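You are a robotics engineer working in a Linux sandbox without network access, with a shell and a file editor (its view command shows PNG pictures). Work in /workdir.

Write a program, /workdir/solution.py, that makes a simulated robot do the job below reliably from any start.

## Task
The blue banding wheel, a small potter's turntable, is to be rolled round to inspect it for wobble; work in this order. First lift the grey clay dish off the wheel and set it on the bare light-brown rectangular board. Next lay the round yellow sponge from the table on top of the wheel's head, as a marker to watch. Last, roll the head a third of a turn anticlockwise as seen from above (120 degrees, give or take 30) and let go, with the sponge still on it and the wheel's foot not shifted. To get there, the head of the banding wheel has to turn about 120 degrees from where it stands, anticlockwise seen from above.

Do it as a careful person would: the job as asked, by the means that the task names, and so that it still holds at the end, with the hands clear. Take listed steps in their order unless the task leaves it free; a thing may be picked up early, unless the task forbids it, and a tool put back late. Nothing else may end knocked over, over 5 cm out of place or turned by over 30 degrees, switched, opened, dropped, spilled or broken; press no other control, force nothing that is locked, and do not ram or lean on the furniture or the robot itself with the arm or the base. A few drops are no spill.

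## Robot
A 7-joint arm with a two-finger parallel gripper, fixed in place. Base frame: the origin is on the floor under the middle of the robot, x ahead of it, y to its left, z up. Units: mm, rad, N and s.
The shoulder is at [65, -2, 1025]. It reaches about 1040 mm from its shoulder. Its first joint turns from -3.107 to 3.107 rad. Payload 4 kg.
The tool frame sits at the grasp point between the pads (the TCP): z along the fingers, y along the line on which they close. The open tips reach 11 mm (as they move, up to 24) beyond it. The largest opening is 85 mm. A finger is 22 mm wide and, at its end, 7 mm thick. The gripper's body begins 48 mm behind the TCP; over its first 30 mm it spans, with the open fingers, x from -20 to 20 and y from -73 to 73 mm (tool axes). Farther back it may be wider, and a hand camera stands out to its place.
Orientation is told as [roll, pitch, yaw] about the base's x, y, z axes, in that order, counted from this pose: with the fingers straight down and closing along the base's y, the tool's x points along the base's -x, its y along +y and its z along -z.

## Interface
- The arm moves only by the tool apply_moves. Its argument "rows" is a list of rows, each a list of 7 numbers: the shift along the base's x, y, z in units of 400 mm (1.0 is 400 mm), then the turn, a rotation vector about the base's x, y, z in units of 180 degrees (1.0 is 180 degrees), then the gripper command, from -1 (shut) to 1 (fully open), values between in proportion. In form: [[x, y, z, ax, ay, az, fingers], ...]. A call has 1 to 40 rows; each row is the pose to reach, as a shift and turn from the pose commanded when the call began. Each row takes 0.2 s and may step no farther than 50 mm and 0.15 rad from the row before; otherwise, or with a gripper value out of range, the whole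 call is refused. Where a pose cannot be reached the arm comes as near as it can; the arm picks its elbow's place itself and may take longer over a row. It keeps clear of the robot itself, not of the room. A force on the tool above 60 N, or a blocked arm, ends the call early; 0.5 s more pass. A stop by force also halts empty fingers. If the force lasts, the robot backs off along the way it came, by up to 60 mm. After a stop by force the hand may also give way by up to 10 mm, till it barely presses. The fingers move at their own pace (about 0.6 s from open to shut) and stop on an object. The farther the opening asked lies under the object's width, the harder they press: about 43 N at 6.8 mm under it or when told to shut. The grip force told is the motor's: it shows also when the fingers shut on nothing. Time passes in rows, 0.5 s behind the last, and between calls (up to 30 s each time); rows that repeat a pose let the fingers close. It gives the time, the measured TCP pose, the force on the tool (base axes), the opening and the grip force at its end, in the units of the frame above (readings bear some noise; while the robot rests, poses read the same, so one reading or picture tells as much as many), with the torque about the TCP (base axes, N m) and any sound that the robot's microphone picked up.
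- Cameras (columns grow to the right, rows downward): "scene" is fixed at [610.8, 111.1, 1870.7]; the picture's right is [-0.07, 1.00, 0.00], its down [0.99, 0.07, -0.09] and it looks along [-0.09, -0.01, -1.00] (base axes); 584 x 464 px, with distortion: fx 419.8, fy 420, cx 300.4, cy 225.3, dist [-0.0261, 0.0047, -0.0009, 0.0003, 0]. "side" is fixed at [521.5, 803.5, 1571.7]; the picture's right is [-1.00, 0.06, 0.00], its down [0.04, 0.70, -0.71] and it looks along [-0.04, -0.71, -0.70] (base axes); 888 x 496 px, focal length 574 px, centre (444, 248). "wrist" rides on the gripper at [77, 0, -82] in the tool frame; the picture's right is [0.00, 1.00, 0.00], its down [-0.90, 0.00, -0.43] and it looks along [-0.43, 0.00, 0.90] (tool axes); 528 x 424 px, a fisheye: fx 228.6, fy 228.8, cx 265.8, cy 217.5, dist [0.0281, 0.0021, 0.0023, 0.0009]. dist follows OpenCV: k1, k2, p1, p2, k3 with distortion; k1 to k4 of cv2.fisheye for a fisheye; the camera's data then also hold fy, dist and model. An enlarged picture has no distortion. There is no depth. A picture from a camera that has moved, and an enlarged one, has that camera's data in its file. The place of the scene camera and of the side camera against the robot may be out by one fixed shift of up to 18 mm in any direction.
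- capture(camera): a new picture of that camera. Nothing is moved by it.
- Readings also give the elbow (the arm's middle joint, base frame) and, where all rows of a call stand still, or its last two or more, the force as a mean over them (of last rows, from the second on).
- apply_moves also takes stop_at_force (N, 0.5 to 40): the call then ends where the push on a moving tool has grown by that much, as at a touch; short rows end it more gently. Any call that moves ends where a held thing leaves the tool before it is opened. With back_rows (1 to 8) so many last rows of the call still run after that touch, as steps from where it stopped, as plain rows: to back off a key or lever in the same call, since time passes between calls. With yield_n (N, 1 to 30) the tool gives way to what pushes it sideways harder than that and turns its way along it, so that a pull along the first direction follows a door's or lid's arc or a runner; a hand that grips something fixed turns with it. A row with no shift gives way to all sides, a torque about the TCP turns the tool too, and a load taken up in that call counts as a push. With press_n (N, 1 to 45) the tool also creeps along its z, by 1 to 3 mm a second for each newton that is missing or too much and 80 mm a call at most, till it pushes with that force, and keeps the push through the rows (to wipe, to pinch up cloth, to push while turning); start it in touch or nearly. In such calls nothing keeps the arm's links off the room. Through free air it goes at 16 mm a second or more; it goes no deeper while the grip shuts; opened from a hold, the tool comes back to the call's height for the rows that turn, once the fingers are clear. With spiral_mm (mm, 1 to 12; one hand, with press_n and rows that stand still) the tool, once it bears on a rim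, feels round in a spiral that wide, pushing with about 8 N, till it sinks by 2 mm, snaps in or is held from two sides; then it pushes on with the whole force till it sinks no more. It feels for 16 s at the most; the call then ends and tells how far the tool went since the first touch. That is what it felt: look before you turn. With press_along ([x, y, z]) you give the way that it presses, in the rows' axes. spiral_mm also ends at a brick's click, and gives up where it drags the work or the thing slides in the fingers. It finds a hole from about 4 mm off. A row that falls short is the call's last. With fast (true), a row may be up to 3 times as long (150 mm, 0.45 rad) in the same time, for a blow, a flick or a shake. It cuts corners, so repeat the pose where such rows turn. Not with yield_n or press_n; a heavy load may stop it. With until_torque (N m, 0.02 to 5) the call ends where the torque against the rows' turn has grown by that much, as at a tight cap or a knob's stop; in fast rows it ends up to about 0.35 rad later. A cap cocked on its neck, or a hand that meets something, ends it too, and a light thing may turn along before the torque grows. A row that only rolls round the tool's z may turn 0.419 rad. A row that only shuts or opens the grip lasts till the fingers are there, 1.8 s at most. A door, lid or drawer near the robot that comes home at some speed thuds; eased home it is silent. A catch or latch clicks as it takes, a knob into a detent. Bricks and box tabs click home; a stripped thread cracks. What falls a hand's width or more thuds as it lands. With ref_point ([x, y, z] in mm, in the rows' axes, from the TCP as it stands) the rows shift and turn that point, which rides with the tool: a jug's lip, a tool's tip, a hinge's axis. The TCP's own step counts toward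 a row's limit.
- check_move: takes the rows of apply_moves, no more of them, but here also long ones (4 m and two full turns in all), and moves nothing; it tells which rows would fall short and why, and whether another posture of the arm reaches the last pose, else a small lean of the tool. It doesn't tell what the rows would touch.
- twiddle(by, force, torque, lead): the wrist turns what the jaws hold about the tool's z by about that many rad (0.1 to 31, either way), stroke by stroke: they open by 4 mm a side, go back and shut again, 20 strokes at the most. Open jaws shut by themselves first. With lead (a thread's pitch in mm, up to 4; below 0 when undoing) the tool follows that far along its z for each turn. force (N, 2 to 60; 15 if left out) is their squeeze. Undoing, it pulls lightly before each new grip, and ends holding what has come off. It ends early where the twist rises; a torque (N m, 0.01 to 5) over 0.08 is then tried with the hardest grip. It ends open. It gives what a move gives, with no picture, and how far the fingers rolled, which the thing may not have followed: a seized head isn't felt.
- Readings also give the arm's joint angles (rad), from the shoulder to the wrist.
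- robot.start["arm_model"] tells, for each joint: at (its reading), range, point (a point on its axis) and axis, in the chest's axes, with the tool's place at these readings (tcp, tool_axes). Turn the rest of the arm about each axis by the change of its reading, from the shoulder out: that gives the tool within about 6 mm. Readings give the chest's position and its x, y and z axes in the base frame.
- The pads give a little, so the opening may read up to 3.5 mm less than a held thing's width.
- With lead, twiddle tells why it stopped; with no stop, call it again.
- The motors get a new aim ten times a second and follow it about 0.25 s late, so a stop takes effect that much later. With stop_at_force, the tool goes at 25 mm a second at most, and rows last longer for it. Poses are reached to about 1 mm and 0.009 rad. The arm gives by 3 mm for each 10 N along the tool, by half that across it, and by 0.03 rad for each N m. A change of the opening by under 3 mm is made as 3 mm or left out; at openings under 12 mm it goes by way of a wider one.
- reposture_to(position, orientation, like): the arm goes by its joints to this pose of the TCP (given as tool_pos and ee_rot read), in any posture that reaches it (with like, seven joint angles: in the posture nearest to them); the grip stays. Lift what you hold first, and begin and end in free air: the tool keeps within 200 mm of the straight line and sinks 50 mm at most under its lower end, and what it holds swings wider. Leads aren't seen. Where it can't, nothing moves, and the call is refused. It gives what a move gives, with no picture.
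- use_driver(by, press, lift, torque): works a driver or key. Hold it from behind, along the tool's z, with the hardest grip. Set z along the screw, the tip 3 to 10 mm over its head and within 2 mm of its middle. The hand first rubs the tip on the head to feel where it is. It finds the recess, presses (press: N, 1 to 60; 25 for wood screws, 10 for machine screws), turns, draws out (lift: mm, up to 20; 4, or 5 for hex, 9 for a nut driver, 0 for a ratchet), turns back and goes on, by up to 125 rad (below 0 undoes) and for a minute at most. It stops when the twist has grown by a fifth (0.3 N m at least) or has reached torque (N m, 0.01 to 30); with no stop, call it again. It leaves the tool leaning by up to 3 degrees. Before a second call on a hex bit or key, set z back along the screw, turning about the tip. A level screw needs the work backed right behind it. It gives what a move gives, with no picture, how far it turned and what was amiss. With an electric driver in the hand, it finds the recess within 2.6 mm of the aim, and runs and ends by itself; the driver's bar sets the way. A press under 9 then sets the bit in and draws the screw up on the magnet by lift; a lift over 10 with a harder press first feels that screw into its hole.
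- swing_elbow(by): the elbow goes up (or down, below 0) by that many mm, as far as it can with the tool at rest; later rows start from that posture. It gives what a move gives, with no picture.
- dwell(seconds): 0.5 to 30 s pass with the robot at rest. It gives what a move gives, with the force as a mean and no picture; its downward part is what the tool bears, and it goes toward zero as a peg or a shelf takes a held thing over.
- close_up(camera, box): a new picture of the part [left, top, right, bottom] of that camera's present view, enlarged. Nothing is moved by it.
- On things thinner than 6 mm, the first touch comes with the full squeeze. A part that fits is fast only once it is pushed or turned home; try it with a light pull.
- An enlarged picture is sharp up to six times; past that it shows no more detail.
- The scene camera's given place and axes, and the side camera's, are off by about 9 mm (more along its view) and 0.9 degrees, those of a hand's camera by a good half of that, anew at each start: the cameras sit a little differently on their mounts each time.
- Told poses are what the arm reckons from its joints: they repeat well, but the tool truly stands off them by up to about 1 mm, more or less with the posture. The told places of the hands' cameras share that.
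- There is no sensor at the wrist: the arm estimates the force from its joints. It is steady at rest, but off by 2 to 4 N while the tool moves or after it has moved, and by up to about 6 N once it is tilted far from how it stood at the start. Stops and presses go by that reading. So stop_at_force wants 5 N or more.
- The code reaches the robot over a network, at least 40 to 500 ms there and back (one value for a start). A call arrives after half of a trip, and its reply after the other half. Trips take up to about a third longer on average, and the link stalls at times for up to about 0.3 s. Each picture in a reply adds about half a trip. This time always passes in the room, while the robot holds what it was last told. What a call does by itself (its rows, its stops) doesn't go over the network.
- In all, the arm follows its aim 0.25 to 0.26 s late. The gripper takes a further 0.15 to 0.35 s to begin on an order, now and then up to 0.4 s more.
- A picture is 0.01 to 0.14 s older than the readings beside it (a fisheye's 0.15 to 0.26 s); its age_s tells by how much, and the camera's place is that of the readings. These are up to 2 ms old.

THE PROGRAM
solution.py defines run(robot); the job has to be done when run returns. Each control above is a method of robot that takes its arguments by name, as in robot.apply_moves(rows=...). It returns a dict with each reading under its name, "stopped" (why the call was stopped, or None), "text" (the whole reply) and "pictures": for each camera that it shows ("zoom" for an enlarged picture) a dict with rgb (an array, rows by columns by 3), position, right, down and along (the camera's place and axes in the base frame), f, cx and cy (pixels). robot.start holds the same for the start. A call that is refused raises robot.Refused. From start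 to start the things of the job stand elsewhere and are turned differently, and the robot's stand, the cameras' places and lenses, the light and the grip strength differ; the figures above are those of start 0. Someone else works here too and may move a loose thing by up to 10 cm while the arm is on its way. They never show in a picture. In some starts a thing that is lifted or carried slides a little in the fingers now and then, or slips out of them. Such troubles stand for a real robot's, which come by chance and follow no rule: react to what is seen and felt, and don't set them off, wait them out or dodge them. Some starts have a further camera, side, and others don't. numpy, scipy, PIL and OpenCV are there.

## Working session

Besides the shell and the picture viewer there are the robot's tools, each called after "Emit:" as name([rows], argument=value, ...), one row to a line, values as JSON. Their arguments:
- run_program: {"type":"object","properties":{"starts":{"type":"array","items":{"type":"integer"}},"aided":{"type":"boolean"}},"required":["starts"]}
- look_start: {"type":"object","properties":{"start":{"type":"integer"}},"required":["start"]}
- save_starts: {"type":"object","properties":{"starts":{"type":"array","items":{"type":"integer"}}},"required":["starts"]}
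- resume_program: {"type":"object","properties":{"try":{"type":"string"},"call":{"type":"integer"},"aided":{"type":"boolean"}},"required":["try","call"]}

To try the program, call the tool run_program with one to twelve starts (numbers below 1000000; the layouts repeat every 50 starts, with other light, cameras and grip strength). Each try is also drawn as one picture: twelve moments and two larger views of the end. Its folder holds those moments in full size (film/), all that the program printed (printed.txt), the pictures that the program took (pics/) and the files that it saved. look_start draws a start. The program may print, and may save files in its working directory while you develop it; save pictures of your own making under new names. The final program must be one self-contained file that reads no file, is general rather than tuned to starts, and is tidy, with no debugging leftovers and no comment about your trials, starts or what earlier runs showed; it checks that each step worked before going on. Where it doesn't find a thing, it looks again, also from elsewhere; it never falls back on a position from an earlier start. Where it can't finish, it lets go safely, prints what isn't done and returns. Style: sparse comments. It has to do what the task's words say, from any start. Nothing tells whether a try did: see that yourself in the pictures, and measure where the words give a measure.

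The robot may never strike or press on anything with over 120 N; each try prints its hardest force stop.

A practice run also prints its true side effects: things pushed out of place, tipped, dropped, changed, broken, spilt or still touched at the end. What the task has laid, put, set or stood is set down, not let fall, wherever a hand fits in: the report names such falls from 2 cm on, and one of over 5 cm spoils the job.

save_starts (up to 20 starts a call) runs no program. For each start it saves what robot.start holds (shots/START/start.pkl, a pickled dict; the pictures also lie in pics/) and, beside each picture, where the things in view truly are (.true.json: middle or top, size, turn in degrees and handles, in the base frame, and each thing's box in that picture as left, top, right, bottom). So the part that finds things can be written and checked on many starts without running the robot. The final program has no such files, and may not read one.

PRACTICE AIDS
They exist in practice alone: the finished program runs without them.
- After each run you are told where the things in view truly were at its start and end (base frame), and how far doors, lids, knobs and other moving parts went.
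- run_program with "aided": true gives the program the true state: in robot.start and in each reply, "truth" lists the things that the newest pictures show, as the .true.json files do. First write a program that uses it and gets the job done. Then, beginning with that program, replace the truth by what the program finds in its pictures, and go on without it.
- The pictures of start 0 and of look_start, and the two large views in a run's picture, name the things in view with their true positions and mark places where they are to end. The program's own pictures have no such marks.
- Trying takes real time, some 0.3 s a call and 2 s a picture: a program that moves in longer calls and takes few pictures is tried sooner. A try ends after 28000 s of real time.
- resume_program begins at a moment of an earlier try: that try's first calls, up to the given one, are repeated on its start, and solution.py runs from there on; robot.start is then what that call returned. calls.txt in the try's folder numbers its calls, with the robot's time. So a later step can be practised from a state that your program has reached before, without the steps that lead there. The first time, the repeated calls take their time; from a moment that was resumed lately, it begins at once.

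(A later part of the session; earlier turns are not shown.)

Emit:
run_program(starts=[13,54,18,60,61,62,63,64,65,66,67,68], aided=true)

```text
start 13: the program ran to its end; ended at 180 s after 68 calls; force stops 0; side effects: none; picture: runs/015_start13/film.png
truly, at the start (base frame, mm): clay dish middle [728.0, 315.0, 892.0], turned -90.0 degrees; spare board middle [370.0, 206.0, 783.0], turned 5.0 degrees; round sponge middle [781.0, -120.0, 798.0]; banding wheel top [728.0, 315.0, 880.0], turned -90.0 degrees; head of the banding wheel middle [728.0, 315.0, 871.0], turned to -0.0 degrees (shut 0.0, open 360.0)
truly, at the end (base frame, mm): clay dish middle [373.0, 207.0, 799.0], turned -58.0 degrees; spare board middle [370.0, 206.0, 783.0], turned 5.0 degrees; round sponge middle [729.0, 341.0, 898.0]; banding wheel top [728.0, 315.0, 880.0], turned 28.0 degrees; head of the banding wheel middle [728.0, 315.0, 871.0], turned to 117.7 degrees (shut 0.0, open 360.0); banding wheel middle [728.0, 315.0, 811.0], turned -90.0 degrees; rolling pin middle [852.0, 72.0, 801.0], turned 44.0 degrees; lever of the tile press middle [907.0, 495.0, 834.0], turned to -0.0 degrees (shut 0.0, open 88.0); lifting knob of the tile press middle [950.0, 466.0, 809.0], slid to -0.0 (shut 0.0, open 10.0)
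truly, parts that move: head of the banding wheel turns from 0 (shut) to 360 (open) degrees: -0 at the start, -0 to 122.2 on the way, 117.7 at the end; lever of the tile press turns from 0 (shut) to 88 (open) degrees: -0 at the start, -0 to -0 on the way, -0 at the end; lifting knob of the tile press slides from 0 (shut) to 10 (open) mm: -0 at the start, -0 to -0 on the way, -0 at the end
The head has turned by 112 degrees.
calls 68

start 54: the program ran to its end; ended at 146 s after 68 calls; force stops 0; side effects: none; picture: runs/015_start54/film.png
truly, at the start (base frame, mm): clay dish middle [528.0, 415.0, 892.0], turned -90.0 degrees; spare board middle [341.0, 69.0, 783.0], turned 79.0 degrees; round sponge middle [781.0, -20.0, 798.0]; banding wheel top [528.0, 415.0, 880.0], turned -90.0 degrees; head of the banding wheel middle [528.0, 415.0, 871.0], turned to -0.0 degrees (shut 0.0, open 360.0)
truly, at the end (base frame, mm): clay dish middle [337.0, 75.0, 799.0], turned -79.0 degrees; spare board middle [341.0, 69.0, 783.0], turned 79.0 degrees; round sponge middle [522.0, 440.0, 898.0]; banding wheel top [528.0, 415.0, 880.0], turned 29.0 degrees; head of the banding wheel middle [528.0, 415.0, 871.0], turned to 118.8 degrees (shut 0.0, open 360.0); banding wheel middle [528.0, 415.0, 811.0], turned -90.0 degrees; rolling pin middle [653.0, 172.0, 801.0], turned 44.0 degrees
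truly, parts that move: head of the banding wheel turns from 0 (shut) to 360 (open) degrees: -0 at the start, -0 to 121.8 on the way, 118.8 at the end; lever of the tile press turns from 0 (shut) to 88 (open) degrees: -0 at the start, -0 to -0 on the way, -0 at the end; lifting knob of the tile press slides from 0 (shut) to 10 (open) mm: -0 at the start, -0 to -0 on the way, -0 at the end
The head has turned by 110 degrees.
calls 68

start 18: the program ran to its end; ended at 154 s after 69 calls; force stops 0; side effects: none; picture: runs/015_start18/film.png
truly, at the start (base frame, mm): clay dish middle [795.0, 365.0, 892.0], turned -90.0 degrees; spare board middle [420.0, 144.0, 783.0], turned -24.0 degrees; round sponge middle [831.0, -70.0, 798.0]; banding wheel top [795.0, 365.0, 880.0], turned -90.0 degrees; head of the banding wheel middle [795.0, 365.0, 871.0], turned to -0.0 degrees (shut 0.0, open 360.0)
truly, at the end (base frame, mm): clay dish middle [425.0, 140.0, 799.0], turned -66.0 degrees; spare board middle [420.0, 144.0, 783.0], turned -24.0 degrees; round sponge middle [799.0, 393.0, 898.0]; banding wheel top [795.0, 365.0, 880.0], turned 25.0 degrees; head of the banding wheel middle [795.0, 365.0, 871.0], turned to 115.4 degrees (shut 0.0, open 360.0); banding wheel middle [795.0, 365.0, 811.0], turned -90.0 degrees; rolling pin middle [919.0, 122.0, 801.0], turned 44.0 degrees; lever of the tile press middle [957.0, 545.0, 834.0], turned to -0.0 degrees (shut 0.0, open 88.0); lifting knob of the tile press middle [1000.0, 516.0, 809.0], slid to -0.0 (shut 0.0, open 10.0)
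truly, parts that move: head of the banding wheel turns from 0 (shut) to 360 (open) degrees: -0 at the start, -4.1 to 116.1 on the way, 115.4 at the end; lever of the tile press turns from 0 (shut) to 88 (open) degrees: -0 at the start, -0 to -0 on the way, -0 at the end; lifting knob of the tile press slides from 0 (shut) to 10 (open) mm: -0 at the start, -0 to -0 on the way, -0 at the end
The head has turned by 114 degrees.
calls 69

start 60: the program ran to its end; ended at 165 s after 69 calls; force stops 0; side effects: none; picture: runs/015_start60/film.png
truly, at the start (base frame, mm): clay dish middle [650.0, 390.0, 892.0], turned -90.0 degrees; spare board middle [419.0, 2.0, 783.0], turned -155.0 degrees; round sponge middle [831.0, -120.0, 798.0]; banding wheel top [650.0, 390.0, 880.0], turned -90.0 degrees; head of the banding wheel middle [650.0, 390.0, 871.0], turned to -0.0 degrees (shut 0.0, open 360.0)
truly, at the end (base frame, mm): clay dish middle [420.0, -2.0, 799.0], turned -90.0 degrees; spare board middle [419.0, 2.0, 783.0], turned -155.0 degrees; round sponge middle [650.0, 416.0, 898.0]; banding wheel top [650.0, 390.0, 880.0], turned 26.0 degrees; head of the banding wheel middle [650.0, 390.0, 871.0], turned to 116.4 degrees (shut 0.0, open 360.0); rolling pin middle [774.0, 147.0, 801.0], turned 44.0 degrees
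truly, parts that move: head of the banding wheel turns from 0 (shut) to 360 (open) degrees: -0 at the start, -0 to 118.5 on the way, 116.4 at the end; lever of the tile press turns from 0 (shut) to 88 (open) degrees: -0 at the start, -0 to -0 on the way, -0 at the end; lifting knob of the tile press slides from 0 (shut) to 10 (open) mm: -0 at the start, -0 to -0 on the way, -0 at the end
The head has turned by 112 degrees.
calls 69

start 61: the program ran to its end; ended at 168 s after 70 calls; force stops 0; side effects: none; picture: runs/015_start61/film.png
truly, at the start (base frame, mm): clay dish middle [825.0, 365.0, 892.0], turned -90.0 degrees; spare board middle [484.0, 114.0, 783.0], turned 51.0 degrees; round sponge middle [831.0, -70.0, 798.0]; banding wheel top [825.0, 365.0, 880.0], turned -90.0 degrees; head of the banding wheel middle [825.0, 365.0, 871.0], turned to -0.0 degrees (shut 0.0, open 360.0)
truly, at the end (base frame, mm): clay dish middle [489.0, 116.0, 799.0], turned -71.0 degrees; spare board middle [484.0, 114.0, 783.0], turned 51.0 degrees; round sponge middle [827.0, 390.0, 898.0]; banding wheel top [825.0, 365.0, 880.0], turned 29.0 degrees; head of the banding wheel middle [825.0, 365.0, 871.0], turned to 118.9 degrees (shut 0.0, open 360.0); banding wheel middle [825.0, 365.0, 811.0], turned -90.0 degrees; lever of the tile press middle [957.0, 545.0, 834.0], turned to -0.0 degrees (shut 0.0, open 88.0); rolling pin middle [949.0, 122.0, 801.0], turned 44.0 degrees; lifting knob of the tile press middle [1000.0, 516.0, 809.0], slid to -0.0 (shut 0.0, open 10.0)
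truly, parts that move: head of the banding wheel turns from 0 (shut) to 360 (open) degrees: -0 at the start, -1 to 120.4 on the way, 118.9 at the end; lever of the tile press turns from 0 (shut) to 88 (open) degrees: -0 at the start, -0 to -0 on the way, -0 at the end; lifting knob of the tile press slides from 0 (shut) to 10 (open) mm: -0 at the start, -0 to -0 on the way, -0 at the end
The head has turned by 113 degrees.
calls 70

start 62: the program ran to its end; ended at 149 s after 68 calls; force stops 0; side effects: none; picture: runs/015_start62/film.png
truly, at the start (base frame, mm): clay dish middle [700.0, 429.0, 892.0], turned -90.0 degrees; spare board middle [445.0, -58.0, 783.0], turned -116.0 degrees; round sponge middle [881.0, -70.0, 798.0]; banding wheel top [700.0, 429.0, 880.0], turned -90.0 degrees; head of the banding wheel middle [700.0, 429.0, 871.0], turned to -0.0 degrees (shut 0.0, open 360.0)
truly, at the end (base frame, mm): clay dish middle [445.0, -52.0, 799.0], turned -87.0 degrees; spare board middle [445.0, -58.0, 783.0], turned -116.0 degrees; round sponge middle [698.0, 455.0, 898.0]; banding wheel top [700.0, 429.0, 880.0], turned 30.0 degrees; head of the banding wheel middle [700.0, 429.0, 871.0], turned to 119.9 degrees (shut 0.0, open 360.0); banding wheel middle [700.0, 429.0, 811.0], turned -90.0 degrees; rolling pin middle [824.0, 186.0, 801.0], turned 44.0 degrees
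truly, parts that move: head of the banding wheel turns from 0 (shut) to 360 (open) degrees: -0 at the start, -0 to 121 on the way, 119.9 at the end; lever of the tile press turns from 0 (shut) to 88 (open) degrees: -0 at the start, -0 to -0 on the way, -0 at the end; lifting knob of the tile press slides from 0 (shut) to 10 (open) mm: -0 at the start, -0 to -0 on the way, -0 at the end
The head has turned by 110 degrees.
calls 68

start 63: the program ran to its end; ended at 150 s after 68 calls; force stops 0; side effects: none; picture: runs/015_start63/film.png
truly, at the start (base frame, mm): clay dish middle [728.0, 315.0, 892.0], turned -90.0 degrees; spare board middle [370.0, 206.0, 783.0], turned 5.0 degrees; round sponge middle [781.0, -120.0, 798.0]; banding wheel top [728.0, 315.0, 880.0], turned -90.0 degrees; head of the banding wheel middle [728.0, 315.0, 871.0], turned to -0.0 degrees (shut 0.0, open 360.0)
truly, at the end (base frame, mm): clay dish middle [371.0, 204.0, 799.0], turned -110.0 degrees; spare board middle [370.0, 206.0, 783.0], turned 5.0 degrees; round sponge middle [731.0, 340.0, 898.0]; banding wheel top [728.0, 315.0, 880.0], turned 24.0 degrees; head of the banding wheel middle [728.0, 315.0, 871.0], turned to 114.4 degrees (shut 0.0, open 360.0); banding wheel middle [728.0, 315.0, 811.0], turned -90.0 degrees; rolling pin middle [852.0, 72.0, 801.0], turned 44.0 degrees; lever of the tile press middle [907.0, 495.0, 834.0], turned to -0.0 degrees (shut 0.0, open 88.0); lifting knob of the tile press middle [950.0, 466.0, 809.0], slid to -0.0 (shut 0.0, open 10.0)
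truly, parts that move: head of the banding wheel turns from 0 (shut) to 360 (open) degrees: -0 at the start, -0.6 to 117.2 on the way, 114.4 at the end; lever of the tile press turns from 0 (shut) to 88 (open) degrees: -0 at the start, -0 to -0 on the way, -0 at the end; lifting knob of the tile press slides from 0 (shut) to 10 (open) mm: -0 at the start, -0 to -0 on the way, -0 at the end
The head has turned by 109 degrees.
calls 68

start 64: the program ran to its end; ended at 175 s after 71 calls; force stops 0; side effects: none; picture: runs/015_start64/film.png
truly, at the start (base frame, mm): clay dish middle [691.0, 365.0, 892.0], turned -90.0 degrees; spare board middle [424.0, -51.0, 783.0], turned 167.0 degrees; round sponge middle [831.0, -70.0, 798.0]; banding wheel top [691.0, 365.0, 880.0], turned -90.0 degrees; head of the banding wheel middle [691.0, 365.0, 871.0], turned to -0.0 degrees (shut 0.0, open 360.0)
truly, at the end (base frame, mm): clay dish middle [426.0, -52.0, 799.0], turned -89.0 degrees; spare board middle [424.0, -51.0, 783.0], turned 167.0 degrees; round sponge middle [693.0, 391.0, 898.0]; banding wheel top [691.0, 365.0, 880.0], turned 30.0 degrees; head of the banding wheel middle [691.0, 365.0, 871.0], turned to 119.9 degrees (shut 0.0, open 360.0); rolling pin middle [815.0, 122.0, 801.0], turned 44.0 degrees
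truly, parts that move: head of the banding wheel turns from 0 (shut) to 360 (open) degrees: -0 at the start, -0.1 to 123 on the way, 119.9 at the end; lever of the tile press turns from 0 (shut) to 88 (open) degrees: -0 at the start, -0 to -0 on the way, -0 at the end; lifting knob of the tile press slides from 0 (shut) to 10 (open) mm: -0 at the start, -0 to -0 on the way, -0 at the end
The head has turned by 110 degrees.
calls 71

start 65: the program ran to its end; ended at 162 s after 68 calls; force stops 0; side effects: none; picture: runs/015_start65/film.png
truly, at the start (base frame, mm): clay dish middle [525.0, 365.0, 892.0], turned -90.0 degrees; spare board middle [343.0, 99.0, 783.0], turned -1.0 degrees; round sponge middle [781.0, -70.0, 798.0]; banding wheel top [525.0, 365.0, 880.0], turned -90.0 degrees; head of the banding wheel middle [525.0, 365.0, 871.0], turned to -0.0 degrees (shut 0.0, open 360.0); banding wheel middle [525.0, 365.0, 811.0], turned -90.0 degrees; rolling pin middle [649.0, 122.0, 801.0], turned 44.0 degrees
truly, at the end (base frame, mm): clay dish middle [343.0, 95.0, 799.0], turned -79.0 degrees; spare board middle [343.0, 99.0, 783.0], turned -1.0 degrees; round sponge middle [524.0, 392.0, 898.0]; banding wheel top [525.0, 365.0, 880.0], turned 28.0 degrees; head of the banding wheel middle [525.0, 365.0, 871.0], turned to 117.9 degrees (shut 0.0, open 360.0); banding wheel middle [525.0, 365.0, 811.0], turned -90.0 degrees; rolling pin middle [649.0, 122.0, 801.0], turned 44.0 degrees
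truly, parts that move: head of the banding wheel turns from 0 (shut) to 360 (open) degrees: -0 at the start, -0.1 to 120.3 on the way, 117.9 at the end; lever of the tile press turns from 0 (shut) to 88 (open) degrees: -0 at the start, -0 to -0 on the way, -0 at the end; lifting knob of the tile press slides from 0 (shut) to 10 (open) mm: -0 at the start, -0 to -0 on the way, -0 at the end
The head has turned by 111 degrees.
calls 68

start 66: the program ran to its end; ended at 147 s after 69 calls; force stops 0; side effects: none; picture: runs/015_start66/film.png
truly, at the start (base frame, mm): clay dish middle [631.0, 365.0, 892.0], turned -90.0 degrees; spare board middle [421.0, 100.0, 783.0], turned -90.0 degrees; round sponge middle [881.0, -70.0, 798.0]; banding wheel top [631.0, 365.0, 880.0], turned -90.0 degrees; head of the banding wheel middle [631.0, 365.0, 871.0], turned to -0.0 degrees (shut 0.0, open 360.0); banding wheel middle [631.0, 365.0, 811.0], turned -90.0 degrees
truly, at the end (base frame, mm): clay dish middle [422.0, 100.0, 799.0], turned -80.0 degrees; spare board middle [421.0, 100.0, 783.0], turned -90.0 degrees; round sponge middle [629.0, 389.0, 898.0]; banding wheel top [631.0, 365.0, 880.0], turned 30.0 degrees; head of the banding wheel middle [631.0, 365.0, 871.0], turned to 119.6 degrees (shut 0.0, open 360.0); banding wheel middle [631.0, 365.0, 811.0], turned -90.0 degrees; rolling pin middle [755.0, 122.0, 801.0], turned 44.0 degrees
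truly, parts that move: head of the banding wheel turns from 0 (shut) to 360 (open) degrees: -0 at the start, -0 to 121.8 on the way, 119.6 at the end; lever of the tile press turns from 0 (shut) to 88 (open) degrees: -0 at the start, -0 to -0 on the way, -0 at the end; lifting knob of the tile press slides from 0 (shut) to 10 (open) mm: -0 at the start, -0 to -0 on the way, -0 at the end
The head has turned by 112 degrees.
calls 69

start 67: the program ran to its end; ended at 169 s after 68 calls; force stops 0; side effects: none; picture: runs/015_start67/film.png
truly, at the start (base frame, mm): clay dish middle [771.0, 362.0, 892.0], turned -88.0 degrees; spare board middle [445.0, 124.0, 783.0], turned -102.0 degrees; round sponge middle [781.0, -70.0, 798.0]; banding wheel top [756.0, 365.0, 880.0], turned -90.0 degrees; head of the banding wheel middle [756.0, 365.0, 871.0], turned to 0.0 degrees (shut 0.0, open 360.0)
truly, at the end (base frame, mm): clay dish middle [441.0, 122.0, 799.0], turned -128.0 degrees; spare board middle [445.0, 124.0, 783.0], turned -102.0 degrees; round sponge middle [760.0, 389.0, 898.0]; banding wheel top [756.0, 365.0, 880.0], turned 25.0 degrees; head of the banding wheel middle [756.0, 365.0, 871.0], turned to 115.2 degrees (shut 0.0, open 360.0); banding wheel middle [756.0, 365.0, 811.0], turned -90.0 degrees; rolling pin middle [880.0, 122.0, 801.0], turned 44.0 degrees; lever of the tile press middle [907.0, 545.0, 834.0], turned to -0.0 degrees (shut 0.0, open 88.0); lifting knob of the tile press middle [950.0, 516.0, 809.0], slid to -0.0 (shut 0.0, open 10.0)
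truly, parts that move: head of the banding wheel turns from 0 (shut) to 360 (open) degrees: 0 at the start, -1.1 to 117.8 on the way, 115.2 at the end; lever of the tile press turns from 0 (shut) to 88 (open) degrees: -0 at the start, -0 to -0 on the way, -0 at the end; lifting knob of the tile press slides from 0 (shut) to 10 (open) mm: -0 at the start, -0 to -0 on the way, -0 at the end
The head has turned by 110 degrees.
calls 68

start 68: the program ran to its end; ended at 163 s after 69 calls; force stops 0; side effects: none; picture: runs/015_start68/film.png
truly, at the start (base frame, mm): clay dish middle [795.0, 365.0, 892.0], turned -90.0 degrees; spare board middle [420.0, 144.0, 783.0], turned -24.0 degrees; round sponge middle [831.0, -70.0, 798.0]; banding wheel top [795.0, 365.0, 880.0], turned -90.0 degrees; head of the banding wheel middle [795.0, 365.0, 871.0], turned to -0.0 degrees (shut 0.0, open 360.0)
truly, at the end (base frame, mm): clay dish middle [420.0, 147.0, 799.0], turned -50.0 degrees; spare board middle [420.0, 144.0, 783.0], turned -24.0 degrees; round sponge middle [797.0, 392.0, 898.0]; banding wheel top [795.0, 365.0, 880.0], turned 26.0 degrees; head of the banding wheel middle [795.0, 365.0, 871.0], turned to 116.0 degrees (shut 0.0, open 360.0); banding wheel middle [795.0, 365.0, 811.0], turned -90.0 degrees; rolling pin middle [919.0, 122.0, 801.0], turned 44.0 degrees; lever of the tile press middle [957.0, 545.0, 834.0], turned to -0.0 degrees (shut 0.0, open 88.0); lifting knob of the tile press middle [1000.0, 516.0, 809.0], slid to -0.0 (shut 0.0, open 10.0)
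truly, parts that move: head of the banding wheel turns from 0 (shut) to 360 (open) degrees: -0 at the start, -2.3 to 118 on the way, 116 at the end; lever of the tile press turns from 0 (shut) to 88 (open) degrees: -0 at the start, -0 to -0 on the way, -0 at the end; lifting knob of the tile press slides from 0 (shut) to 10 (open) mm: -0 at the start, -0 to -0 on the way, -0 at the end
The head has turned by 113 degrees.
calls 69
```

```bash
cd /workdir/runs && for d in 015_*; do echo $d $(ls $d/pics | sed 's/.*_//' | sort | uniq -c | grep png | tr -s ' \n' ' ') $(grep -c "pick_dish" $d/log.txt) $(grep -c "pick_sponge" $d/log.txt) $(grep -c "roll_head" $d/log.txt) $(grep -A0 "calibrate" $d/log.txt | sed 's/.*\], //'); done; cat > /workdir/dev/sum.py <<'E'
import sys,re,glob
for d in sorted(glob.glob(f'/workdir/runs/{sys.argv[1]}_*')):
    t=open(d+'/log.txt').read().splitlines()
    ev=[l.strip()[3:].replace(' ','') for l in t if re.search(r'\*\* (pick_dish|lift_dish|set_dish_down|pick_sponge|lay_sponge)',l) and 'True' not in l]
    fz=[(float(np),i) for i,l in enumerate(t) for np in [max(abs(float(x)) for x in m.group(1).split(',')) for m in [re.search(r' F \[(.*?)\]',l)] if m]]
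    sounds=[l.split()[0]+':'+l[-60:] for l in t if re.search('thud|click|crack|left the|slip',l)]
    print(d.split('/')[-1],'picks',sum('pick_dish' in l for l in t),sum('pick_sponge' in l for l in t),'rolls',sum('roll_head' in l for l in t),ev,'maxF',max(fz)[0],sounds)
E
python3 /workdir/dev/sum.py 015
```

```text
015_start13 4 scene.png 1 side.png 14 wrist.png 6 zoom.png 1 1 1 0.30)
015_start18 4 scene.png 2 side.png 14 wrist.png 6 zoom.png 1 1 1 0.27)
015_start54 4 scene.png 1 side.png 14 wrist.png 6 zoom.png 1 1 1 0.23)
015_start60 4 scene.png 2 side.png 14 wrist.png 6 zoom.png 1 1 1 0.37)
015_start61 4 scene.png 2 side.png 14 wrist.png 6 zoom.png 1 1 1 0.22)
015_start62 4 scene.png 1 side.png 14 wrist.png 6 zoom.png 1 1 1 0.30)
015_start63 4 scene.png 1 side.png 14 wrist.png 6 zoom.png 1 1 1 0.29)
015_start64 5 scene.png 2 side.png 14 wrist.png 6 zoom.png 1 1 1 0.23)
015_start65 4 scene.png 1 side.png 14 wrist.png 6 zoom.png 1 1 1 0.18)
015_start66 4 scene.png 1 side.png 14 wrist.png 6 zoom.png 1 1 1 0.24)
015_start67 4 scene.png 1 side.png 14 wrist.png 6 zoom.png 1 1 1 0.24)
015_start68 4 scene.png 1 side.png 14 wrist.png 6 zoom.png 1 1 1 0.34)
015_start13 picks 1 1 rolls 1 [] maxF 5.3 []
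015_start18 picks 1 1 rolls 1 [] maxF 6.0 []
015_start54 picks 1 1 rolls 1 [] maxF 5.8 []
015_start60 picks 1 1 rolls 1 [] maxF 5.5 []
015_start61 picks 1 1 rolls 1 [] maxF 6.0 []
015_start62 picks 1 1 rolls 1 [] maxF 7.0 []
015_start63 picks 1 1 rolls 1 [] maxF 5.6 []
015_start64 picks 1 1 rolls 1 [] maxF 6.0 []
015_start65 picks 1 1 rolls 1 [] maxF 6.4 []
015_start66 picks 1 1 rolls 1 [] maxF 6.3 []
015_start67 picks 1 1 rolls 1 [] maxF 6.4 []
015_start68 picks 1 1 rolls 1 [] maxF 5.7 []
```

View /workdir/runs/015_start67/film.png

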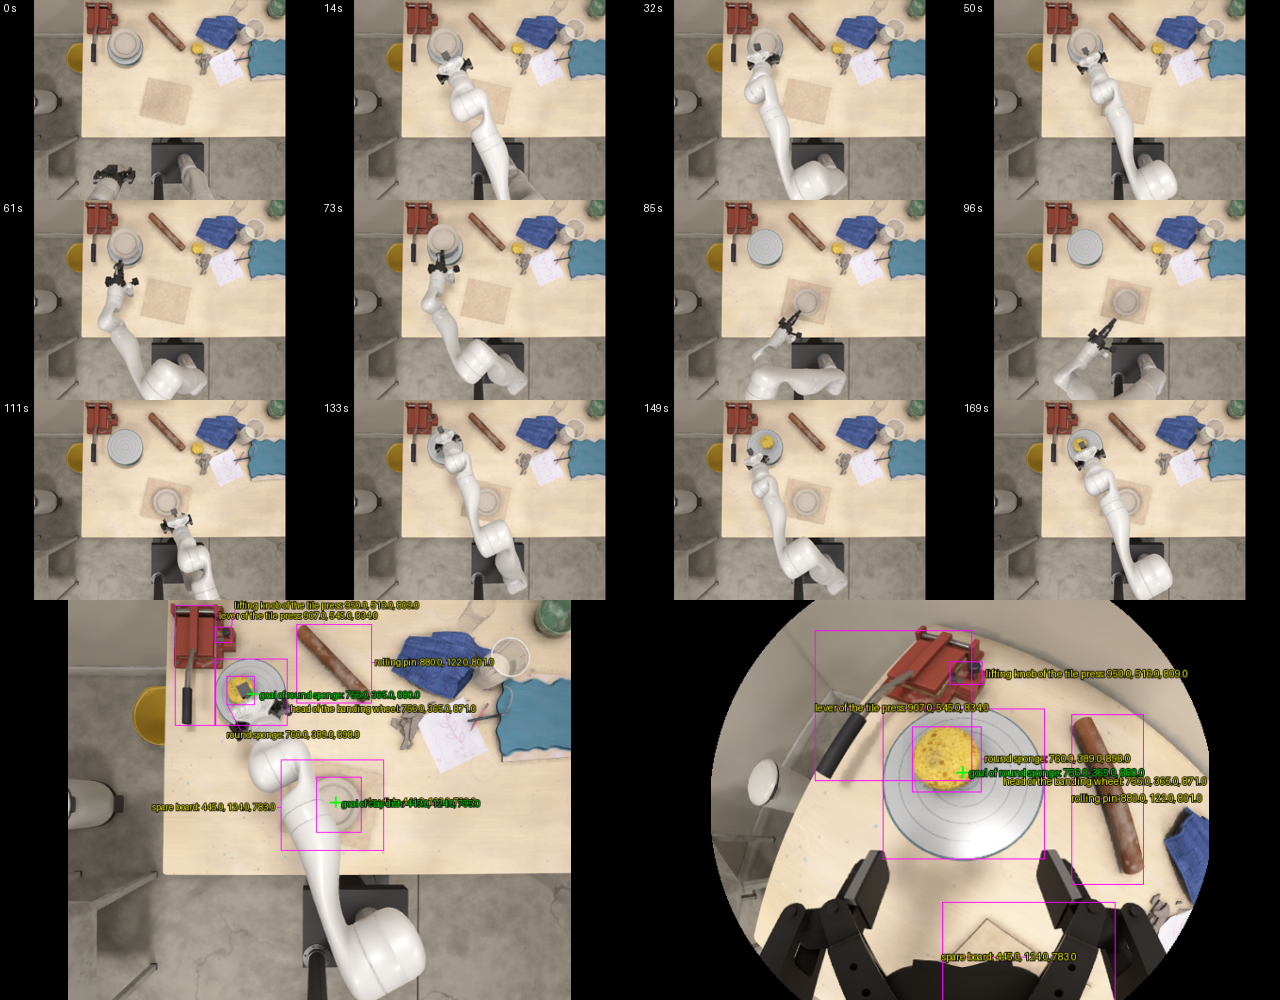

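Emit:
run_program(starts=[100,101,102,103,104,105,106,107,108,109,69,119], aided=true)

```text
start 100: the program ran to its end; ended at 143 s after 70 calls; force stops 0; side effects: none; picture: runs/016_start100/film.png
truly, at the start (base frame, mm): clay dish middle [700.0, 396.0, 892.0], turned -90.0 degrees; spare board middle [508.0, 63.0, 783.0], turned -177.0 degrees; round sponge middle [881.0, -120.0, 798.0]; banding wheel top [700.0, 396.0, 880.0], turned -90.0 degrees; head of the banding wheel middle [700.0, 396.0, 871.0], turned to -0.0 degrees (shut 0.0, open 360.0)
truly, at the end (base frame, mm): clay dish middle [508.0, 62.0, 799.0], turned -79.0 degrees; spare board middle [508.0, 63.0, 783.0], turned -177.0 degrees; round sponge middle [701.0, 423.0, 898.0]; banding wheel top [700.0, 396.0, 880.0], turned 29.0 degrees; head of the banding wheel middle [700.0, 396.0, 871.0], turned to 119.0 degrees (shut 0.0, open 360.0); banding wheel middle [700.0, 396.0, 811.0], turned -90.0 degrees; rolling pin middle [824.0, 152.0, 801.0], turned 44.0 degrees
truly, parts that move: head of the banding wheel turns from 0 (shut) to 360 (open) degrees: -0 at the start, -0.5 to 120.4 on the way, 119 at the end; lever of the tile press turns from 0 (shut) to 88 (open) degrees: -0 at the start, -0 to -0 on the way, -0 at the end; lifting knob of the tile press slides from 0 (shut) to 10 (open) mm: -0 at the start, -0 to -0 on the way, -0 at the end
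The head has turned by 113 degrees.
calls 70

start 101: the program ran to its end; ended at 155 s after 69 calls; force stops 0; side effects: none; picture: runs/016_start101/film.png
truly, at the start (base frame, mm): clay dish middle [843.0, 365.0, 892.0], turned -90.0 degrees; spare board middle [416.0, 82.0, 783.0], turned 57.0 degrees; round sponge middle [831.0, -70.0, 798.0]; banding wheel top [843.0, 365.0, 880.0], turned -90.0 degrees; head of the banding wheel middle [843.0, 365.0, 871.0], turned to -0.0 degrees (shut 0.0, open 360.0)
truly, at the end (base frame, mm): clay dish middle [416.0, 75.0, 799.0], turned -151.0 degrees; spare board middle [416.0, 82.0, 783.0], turned 57.0 degrees; round sponge middle [845.0, 391.0, 898.0]; banding wheel top [843.0, 365.0, 880.0], turned 25.0 degrees; head of the banding wheel middle [843.0, 365.0, 871.0], turned to 115.2 degrees (shut 0.0, open 360.0); banding wheel middle [843.0, 365.0, 811.0], turned -90.0 degrees; lever of the tile press middle [957.0, 545.0, 834.0], turned to -0.0 degrees (shut 0.0, open 88.0); rolling pin middle [967.0, 122.0, 801.0], turned 44.0 degrees; lifting knob of the tile press middle [1000.0, 516.0, 809.0], slid to -0.0 (shut 0.0, open 10.0)
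truly, parts that move: head of the banding wheel turns from 0 (shut) to 360 (open) degrees: -0 at the start, -1.5 to 116.9 on the way, 115.2 at the end; lever of the tile press turns from 0 (shut) to 88 (open) degrees: -0 at the start, -0 to -0 on the way, -0 at the end; lifting knob of the tile press slides from 0 (shut) to 10 (open) mm: -0 at the start, -0 to -0 on the way, -0 at the end
The head has turned by 111 degrees.
calls 69

start 102: the program ran to its end; ended at 149 s after 68 calls; force stops 0; side effects: none; picture: runs/016_start102/film.png
truly, at the start (base frame, mm): clay dish middle [810.0, 415.0, 892.0], turned -90.0 degrees; spare board middle [531.0, 303.0, 783.0], turned 24.0 degrees; round sponge middle [831.0, -20.0, 798.0]; banding wheel top [810.0, 415.0, 880.0], turned -90.0 degrees; head of the banding wheel middle [810.0, 415.0, 871.0], turned to -0.0 degrees (shut 0.0, open 360.0)
truly, at the end (base frame, mm): clay dish middle [541.0, 297.0, 799.0], turned -111.0 degrees; spare board middle [531.0, 303.0, 783.0], turned 24.0 degrees; round sponge middle [811.0, 443.0, 898.0]; banding wheel top [810.0, 415.0, 880.0], turned 27.0 degrees; head of the banding wheel middle [810.0, 415.0, 871.0], turned to 116.8 degrees (shut 0.0, open 360.0); banding wheel middle [810.0, 415.0, 811.0], turned -90.0 degrees; rolling pin middle [934.0, 172.0, 801.0], turned 44.0 degrees; lever of the tile press middle [957.0, 595.0, 834.0], turned to -0.0 degrees (shut 0.0, open 88.0); lifting knob of the tile press middle [1000.0, 566.0, 809.0], slid to -0.0 (shut 0.0, open 10.0)
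truly, parts that move: head of the banding wheel turns from 0 (shut) to 360 (open) degrees: -0 at the start, -1.6 to 118 on the way, 116.8 at the end; lever of the tile press turns from 0 (shut) to 88 (open) degrees: -0 at the start, -0 to -0 on the way, -0 at the end; lifting knob of the tile press slides from 0 (shut) to 10 (open) mm: -0 at the start, -0 to -0 on the way, -0 at the end
The head has turned by 113 degrees.
calls 68

start 103: the program ran to its end; ended at 169 s after 68 calls; force stops 0; side effects: none; picture: runs/016_start103/film.png
truly, at the start (base frame, mm): clay dish middle [799.0, 315.0, 892.0], turned -90.0 degrees; spare board middle [446.0, 73.0, 783.0], turned 101.0 degrees; round sponge middle [881.0, -120.0, 798.0]; banding wheel top [799.0, 315.0, 880.0], turned -90.0 degrees; head of the banding wheel middle [799.0, 315.0, 871.0], turned to -0.0 degrees (shut 0.0, open 360.0)
truly, at the end (base frame, mm): clay dish middle [454.0, 70.0, 799.0], turned -75.0 degrees; spare board middle [446.0, 73.0, 783.0], turned 101.0 degrees; round sponge middle [800.0, 341.0, 898.0]; banding wheel top [799.0, 315.0, 880.0], turned 31.0 degrees; head of the banding wheel middle [799.0, 315.0, 871.0], turned to 120.9 degrees (shut 0.0, open 360.0); banding wheel middle [799.0, 315.0, 811.0], turned -90.0 degrees; rolling pin middle [923.0, 72.0, 801.0], turned 44.0 degrees; lever of the tile press middle [1007.0, 495.0, 834.0], turned to -0.0 degrees (shut 0.0, open 88.0); lifting knob of the tile press middle [1050.0, 466.0, 809.0], slid to -0.0 (shut 0.0, open 10.0)
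truly, parts that move: head of the banding wheel turns from 0 (shut) to 360 (open) degrees: -0 at the start, -1.2 to 121.8 on the way, 120.9 at the end; lever of the tile press turns from 0 (shut) to 88 (open) degrees: -0 at the start, -0 to -0 on the way, -0 at the end; lifting knob of the tile press slides from 0 (shut) to 10 (open) mm: -0 at the start, -0 to -0 on the way, -0 at the end
The head has turned by 116 degrees.
calls 68

start 104: the program ran to its end; ended at 176 s after 72 calls; force stops 0; side effects: none; picture: runs/016_start104/film.png
truly, at the start (base frame, mm): clay dish middle [528.0, 415.0, 892.0], turned -90.0 degrees; spare board middle [341.0, 69.0, 783.0], turned 79.0 degrees; round sponge middle [781.0, -20.0, 798.0]; banding wheel top [528.0, 415.0, 880.0], turned -90.0 degrees; head of the banding wheel middle [528.0, 415.0, 871.0], turned to -0.0 degrees (shut 0.0, open 360.0)
truly, at the end (base frame, mm): clay dish middle [350.0, 63.0, 799.0], turned -90.0 degrees; spare board middle [341.0, 69.0, 783.0], turned 79.0 degrees; round sponge middle [526.0, 442.0, 898.0]; banding wheel top [528.0, 415.0, 880.0], turned 26.0 degrees; head of the banding wheel middle [528.0, 415.0, 871.0], turned to 116.4 degrees (shut 0.0, open 360.0); banding wheel middle [528.0, 415.0, 811.0], turned -90.0 degrees; rolling pin middle [653.0, 172.0, 801.0], turned 44.0 degrees
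truly, parts that move: head of the banding wheel turns from 0 (shut) to 360 (open) degrees: -0 at the start, -0 to 118.3 on the way, 116.4 at the end; lever of the tile press turns from 0 (shut) to 88 (open) degrees: -0 at the start, -0 to -0 on the way, -0 at the end; lifting knob of the tile press slides from 0 (shut) to 10 (open) mm: -0 at the start, -0 to -0 on the way, -0 at the end
REFUSED reposture_to it found no way there; nothing moved
The head has turned by 110 degrees.
calls 71

start 105: the program ran to its end; ended at 163 s after 69 calls; force stops 0; side effects: none; picture: runs/016_start105/film.png
truly, at the start (base frame, mm): clay dish middle [725.0, 315.0, 892.0], turned -90.0 degrees; spare board middle [442.0, 58.0, 783.0], turned 148.0 degrees; round sponge middle [831.0, -120.0, 798.0]; banding wheel top [725.0, 315.0, 880.0], turned -90.0 degrees; head of the banding wheel middle [725.0, 315.0, 871.0], turned to -0.0 degrees (shut 0.0, open 360.0)
truly, at the end (base frame, mm): clay dish middle [439.0, 63.0, 799.0], turned -79.0 degrees; spare board middle [442.0, 58.0, 783.0], turned 148.0 degrees; round sponge middle [728.0, 342.0, 898.0]; banding wheel top [725.0, 315.0, 880.0], turned 31.0 degrees; head of the banding wheel middle [725.0, 315.0, 871.0], turned to 121.0 degrees (shut 0.0, open 360.0); rolling pin middle [850.0, 72.0, 801.0], turned 44.0 degrees; lever of the tile press middle [957.0, 495.0, 834.0], turned to -0.0 degrees (shut 0.0, open 88.0)
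truly, parts that move: head of the banding wheel turns from 0 (shut) to 360 (open) degrees: -0 at the start, -0 to 123.3 on the way, 121 at the end; lever of the tile press turns from 0 (shut) to 88 (open) degrees: -0 at the start, -0 to -0 on the way, -0 at the end; lifting knob of the tile press slides from 0 (shut) to 10 (open) mm: -0 at the start, -0 to -0 on the way, -0 at the end
The head has turned by 115 degrees.
calls 69

start 106: the program ran to its end; ended at 155 s after 68 calls; force stops 0; side effects: none; picture: runs/016_start106/film.png
truly, at the start (base frame, mm): clay dish middle [737.0, 415.0, 892.0], turned -90.0 degrees; spare board middle [401.0, 290.0, 783.0], turned 136.0 degrees; round sponge middle [831.0, -20.0, 798.0]; banding wheel top [737.0, 415.0, 880.0], turned -90.0 degrees; head of the banding wheel middle [737.0, 415.0, 871.0], turned to -0.0 degrees (shut 0.0, open 360.0)
truly, at the end (base frame, mm): clay dish middle [401.0, 286.0, 799.0], turned -121.0 degrees; spare board middle [401.0, 290.0, 783.0], turned 136.0 degrees; round sponge middle [738.0, 441.0, 898.0]; banding wheel top [737.0, 415.0, 880.0], turned 25.0 degrees; head of the banding wheel middle [737.0, 415.0, 871.0], turned to 114.9 degrees (shut 0.0, open 360.0); banding wheel middle [737.0, 415.0, 811.0], turned -90.0 degrees; rolling pin middle [861.0, 172.0, 801.0], turned 44.0 degrees; lever of the tile press middle [957.0, 595.0, 834.0], turned to -0.0 degrees (shut 0.0, open 88.0)
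truly, parts that move: head of the banding wheel turns from 0 (shut) to 360 (open) degrees: -0 at the start, -0.9 to 117.5 on the way, 114.9 at the end; lever of the tile press turns from 0 (shut) to 88 (open) degrees: -0 at the start, -0 to -0 on the way, -0 at the end; lifting knob of the tile press slides from 0 (shut) to 10 (open) mm: -0 at the start, -0 to -0 on the way, -0 at the end
The head has turned by 111 degrees.
calls 68

start 107: the program ran to its end; ended at 171 s after 68 calls; force stops 0; side effects: none; picture: runs/016_start107/film.png
truly, at the start (base frame, mm): clay dish middle [669.0, 365.0, 892.0], turned -90.0 degrees; spare board middle [508.0, 128.0, 783.0], turned -1.0 degrees; round sponge middle [881.0, -70.0, 798.0]; banding wheel top [669.0, 365.0, 880.0], turned -90.0 degrees; head of the banding wheel middle [669.0, 365.0, 871.0], turned to -0.0 degrees (shut 0.0, open 360.0)
truly, at the end (base frame, mm): clay dish middle [507.0, 126.0, 799.0], turned -78.0 degrees; spare board middle [508.0, 128.0, 783.0], turned -1.0 degrees; round sponge middle [671.0, 391.0, 898.0]; banding wheel top [669.0, 365.0, 880.0], turned 27.0 degrees; head of the banding wheel middle [669.0, 365.0, 871.0], turned to 116.8 degrees (shut 0.0, open 360.0); banding wheel middle [669.0, 365.0, 811.0], turned -90.0 degrees; rolling pin middle [793.0, 122.0, 801.0], turned 44.0 degrees
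truly, parts that move: head of the banding wheel turns from 0 (shut) to 360 (open) degrees: -0 at the start, -0 to 119.1 on the way, 116.8 at the end; lever of the tile press turns from 0 (shut) to 88 (open) degrees: -0 at the start, -0 to -0 on the way, -0 at the end; lifting knob of the tile press slides from 0 (shut) to 10 (open) mm: -0 at the start, -0 to -0 on the way, -0 at the end
The head has turned by 110 degrees.
calls 68

start 108: the program ran to its end; ended at 157 s after 69 calls; force stops 0; side effects: none; picture: runs/016_start108/film.png
truly, at the start (base frame, mm): clay dish middle [829.0, 265.0, 892.0], turned -90.0 degrees; spare board middle [443.0, -39.0, 783.0], turned -8.0 degrees; round sponge middle [831.0, -170.0, 798.0]; banding wheel top [829.0, 265.0, 880.0], turned -90.0 degrees; head of the banding wheel middle [829.0, 265.0, 871.0], turned to -0.0 degrees (shut 0.0, open 360.0)
truly, at the end (base frame, mm): clay dish middle [440.0, -42.0, 799.0], turned -66.0 degrees; spare board middle [443.0, -39.0, 783.0], turned -8.0 degrees; round sponge middle [836.0, 291.0, 898.0]; banding wheel top [829.0, 265.0, 880.0], turned 26.0 degrees; head of the banding wheel middle [829.0, 265.0, 871.0], turned to 116.5 degrees (shut 0.0, open 360.0); banding wheel middle [829.0, 265.0, 811.0], turned -90.0 degrees; lever of the tile press middle [957.0, 445.0, 834.0], turned to -0.0 degrees (shut 0.0, open 88.0); rolling pin middle [953.0, 22.0, 801.0], turned 44.0 degrees; lifting knob of the tile press middle [1000.0, 416.0, 809.0], slid to -0.0 (shut 0.0, open 10.0)
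truly, parts that move: head of the banding wheel turns from 0 (shut) to 360 (open) degrees: -0 at the start, -0 to 120.1 on the way, 116.5 at the end; lever of the tile press turns from 0 (shut) to 88 (open) degrees: -0 at the start, -0 to -0 on the way, -0 at the end; lifting knob of the tile press slides from 0 (shut) to 10 (open) mm: -0 at the start, -0 to -0 on the way, -0 at the end
The head has turned by 110 degrees.
calls 69

start 109: the program ran to its end; ended at 179 s after 70 calls; force stops 0; side effects: none; picture: runs/016_start109/film.png
truly, at the start (base frame, mm): clay dish middle [525.0, 365.0, 892.0], turned -90.0 degrees; spare board middle [343.0, -84.0, 783.0], turned -74.0 degrees; round sponge middle [781.0, -70.0, 798.0]; banding wheel top [525.0, 365.0, 880.0], turned -90.0 degrees; head of the banding wheel middle [525.0, 365.0, 871.0], turned to -0.0 degrees (shut 0.0, open 360.0)
truly, at the end (base frame, mm): clay dish middle [340.0, -92.0, 799.0], turned -110.0 degrees; spare board middle [343.0, -84.0, 783.0], turned -74.0 degrees; round sponge middle [525.0, 392.0, 898.0]; banding wheel top [525.0, 365.0, 880.0], turned 26.0 degrees; head of the banding wheel middle [525.0, 365.0, 871.0], turned to 116.4 degrees (shut 0.0, open 360.0); banding wheel middle [525.0, 365.0, 811.0], turned -90.0 degrees; rolling pin middle [649.0, 122.0, 801.0], turned 44.0 degrees
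truly, parts that move: head of the banding wheel turns from 0 (shut) to 360 (open) degrees: -0 at the start, -0 to 118.4 on the way, 116.4 at the end; lever of the tile press turns from 0 (shut) to 88 (open) degrees: -0 at the start, -0 to -0 on the way, -0 at the end; lifting knob of the tile press slides from 0 (shut) to 10 (open) mm: -0 at the start, -0 to -0 on the way, -0 at the end
REFUSED reposture_to it found no way there; nothing moved
The head has turned by 110 degrees.
calls 69

start 69: the program ran to its end; ended at 154 s after 68 calls; force stops 0; side effects: none; picture: runs/016_start69/film.png
truly, at the start (base frame, mm): clay dish middle [881.0, 315.0, 892.0], turned -90.0 degrees; spare board middle [620.0, 196.0, 783.0], turned 97.0 degrees; round sponge middle [881.0, -120.0, 798.0]; banding wheel top [881.0, 315.0, 880.0], turned -90.0 degrees; head of the banding wheel middle [881.0, 315.0, 871.0], turned to -0.0 degrees (shut 0.0, open 360.0)
truly, at the end (base frame, mm): clay dish middle [616.0, 196.0, 799.0], turned -120.0 degrees; spare board middle [620.0, 196.0, 783.0], turned 97.0 degrees; round sponge middle [883.0, 340.0, 898.0]; banding wheel top [881.0, 315.0, 880.0], turned 24.0 degrees; head of the banding wheel middle [881.0, 315.0, 871.0], turned to 114.5 degrees (shut 0.0, open 360.0); banding wheel middle [881.0, 315.0, 811.0], turned -90.0 degrees; lever of the tile press middle [1007.0, 495.0, 834.0], turned to -0.0 degrees (shut 0.0, open 88.0); rolling pin middle [1005.0, 72.0, 801.0], turned 44.0 degrees; lifting knob of the tile press middle [1050.0, 466.0, 809.0], slid to -0.0 (shut 0.0, open 10.0)
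truly, parts that move: head of the banding wheel turns from 0 (shut) to 360 (open) degrees: -0 at the start, -1.7 to 118.2 on the way, 114.5 at the end; lever of the tile press turns from 0 (shut) to 88 (open) degrees: -0 at the start, -0 to -0 on the way, -0 at the end; lifting knob of the tile press slides from 0 (shut) to 10 (open) mm: -0 at the start, -0 to -0 on the way, -0 at the end
The head has turned by 110 degrees.
calls 68

start 119: the program ran to its end; ended at 142 s after 68 calls; force stops 0; side effects: none; picture: runs/016_start119/film.png
truly, at the start (base frame, mm): clay dish middle [881.0, 315.0, 892.0], turned -90.0 degrees; spare board middle [620.0, 196.0, 783.0], turned 97.0 degrees; round sponge middle [881.0, -120.0, 798.0]; banding wheel top [881.0, 315.0, 880.0], turned -90.0 degrees; head of the banding wheel middle [881.0, 315.0, 871.0], turned to -0.0 degrees (shut 0.0, open 360.0)
truly, at the end (base frame, mm): clay dish middle [622.0, 192.0, 799.0], turned -61.0 degrees; spare board middle [620.0, 196.0, 783.0], turned 97.0 degrees; round sponge middle [888.0, 341.0, 898.0]; banding wheel top [881.0, 315.0, 880.0], turned 26.0 degrees; head of the banding wheel middle [881.0, 315.0, 871.0], turned to 115.6 degrees (shut 0.0, open 360.0); banding wheel middle [881.0, 315.0, 811.0], turned -90.0 degrees; lever of the tile press middle [1007.0, 495.0, 834.0], turned to -0.0 degrees (shut 0.0, open 88.0); rolling pin middle [1005.0, 72.0, 801.0], turned 44.0 degrees; lifting knob of the tile press middle [1050.0, 466.0, 809.0], slid to -0.0 (shut 0.0, open 10.0)
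truly, parts that move: head of the banding wheel turns from 0 (shut) to 360 (open) degrees: -0 at the start, -2.6 to 116.8 on the way, 115.6 at the end; lever of the tile press turns from 0 (shut) to 88 (open) degrees: -0 at the start, -0 to -0 on the way, -0 at the end; lifting knob of the tile press slides from 0 (shut) to 10 (open) mm: -0 at the start, -0 to -0 on the way, -0 at the end
The head has turned by 115 degrees.
calls 68
```

```bash
cd /workdir/runs && python3 ../dev/sum.py 016; for s in 104 109; do grep -v "search_rings\|fit_ring\|  T \|rim_share" 016_start$s/log.txt | grep -B4 -A3 REFUSED | cut -c1-210; echo; done
```

```text
016_start100 picks 1 1 rolls 1 [] maxF 5.9 []
016_start101 picks 1 1 rolls 1 [] maxF 6.4 []
016_start102 picks 1 1 rolls 1 [] maxF 5.5 []
016_start103 picks 1 1 rolls 1 [] maxF 5.6 []
016_start104 picks 1 1 rolls 1 [] maxF 5.9 []
016_start105 picks 1 1 rolls 1 [] maxF 6.4 []
016_start106 picks 1 1 rolls 1 [] maxF 5.9 []
016_start107 picks 1 1 rolls 1 [] maxF 6.4 []
016_start108 picks 1 1 rolls 1 [] maxF 6.2 []
016_start109 picks 1 1 rolls 1 [] maxF 6.1 []
016_start119 picks 1 1 rolls 1 [] maxF 5.6 []
016_start69 picks 1 1 rolls 1 [] maxF 4.8 []
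21 close_up {'camera': 'wrist', 'box': [151, 60, 381, 290]}
    ** inspect_dish -> ([528.04, 412.64, 879.35], arr(3, 3), View)
    ** dish_route -> (1.40, 1.40, (([514.36, 335.07, 961.21], arr(3, 3)), ([479.24, 136.2, 961.21], arr(3, 3)), ([404.33, 64.11, 961.21], arr(3, 3)), ([329.42, -7.99, 961.21], arr(3, 3))))
22 apply_moves 3 {} t 73.8 [446.7, 340.2, 1009.5] [-0.003, 0.695, -2.413] F [1.9, 1.5, 0.4] gap 18.0 0.0 q [0.65, 0.17, -0.06, 2.07, -0.01, 0.22, 0.02]   
REFUSED reposture_to it found no way there; nothing moved
23 apply_moves 15 {} t 77.7 [502.0, 269.6, 999.0] [-1.023, -0.004, 2.962] F [1.8, 2.0, 1.5] gap 18.0 0.0 q [-0.4, 0.56, -0.6, 1.95, -1.12, 0.76, 0.61]   
24 apply_moves 2 {} t 78.9 [503.6, 269.7, 955.4] [-1.033, 0.007, 2.972] F [1.5, 1.8, 0.5] gap 18.0 0.0 q [-0.41, 0.67, -0.62, 1.98, -1.19, 0.68, 0.79]   
25 capture {'camera': 'wrist'}

36 apply_moves 2 {} t 98.8 [291.1, -172.8, 816.7] [-1.037, 0.005, 2.611] F [-0.4, 0.5, 0.3] gap 18.0 0.1 q [-2.03, 1.42, -1.19, 1.94, 0.39, 1.02, 0.19]   
37 apply_moves 7 {} t 101.1 [273.6, -202.8, 836.6] [-1.037, 0.003, 2.611] F [0.1, 0.1, 0.7] gap 18.0 0.1 q [-2.07, 1.39, -1.22, 1.86, 0.35, 1.15, 0.22]   
38 apply_moves 7 {} t 103.4 [273.1, -202.7, 1000.5] [-1.035, 0.004, 2.611] F [-0.1, -0.6, -0.2] gap 18.0 0.0 q [-2.13, 1.13, -1.48, 1.79, 0.1, 1.36, 0.09]   
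39 apply_moves 3 {} t 106.0 [273.1, -202.6, 1000.2] [-1.037, 0.004, 2.613] F [0.0, -0.8, -0.2] gap 85.3 0.0 q [-2.13, 1.14, -1.48, 1.79, 0.1, 1.36, 0.09]   
REFUSED reposture_to it found no way there; nothing moved
40 apply_moves 12 {} t 109.8 [303.7, -78.3, 1000.4] [0.005, 0.169, 2.836] F [-0.5, -2.9, -0.3] gap 85.3 0.0 q [-2.38, 0.29, -2.26, 2.18, 0.31, 1.0, -0.34]   
41 capture {'camera': 'wrist'}
42 close_up {'camera': 'wrist', 'box': [148, 53, 378, 283]}
```

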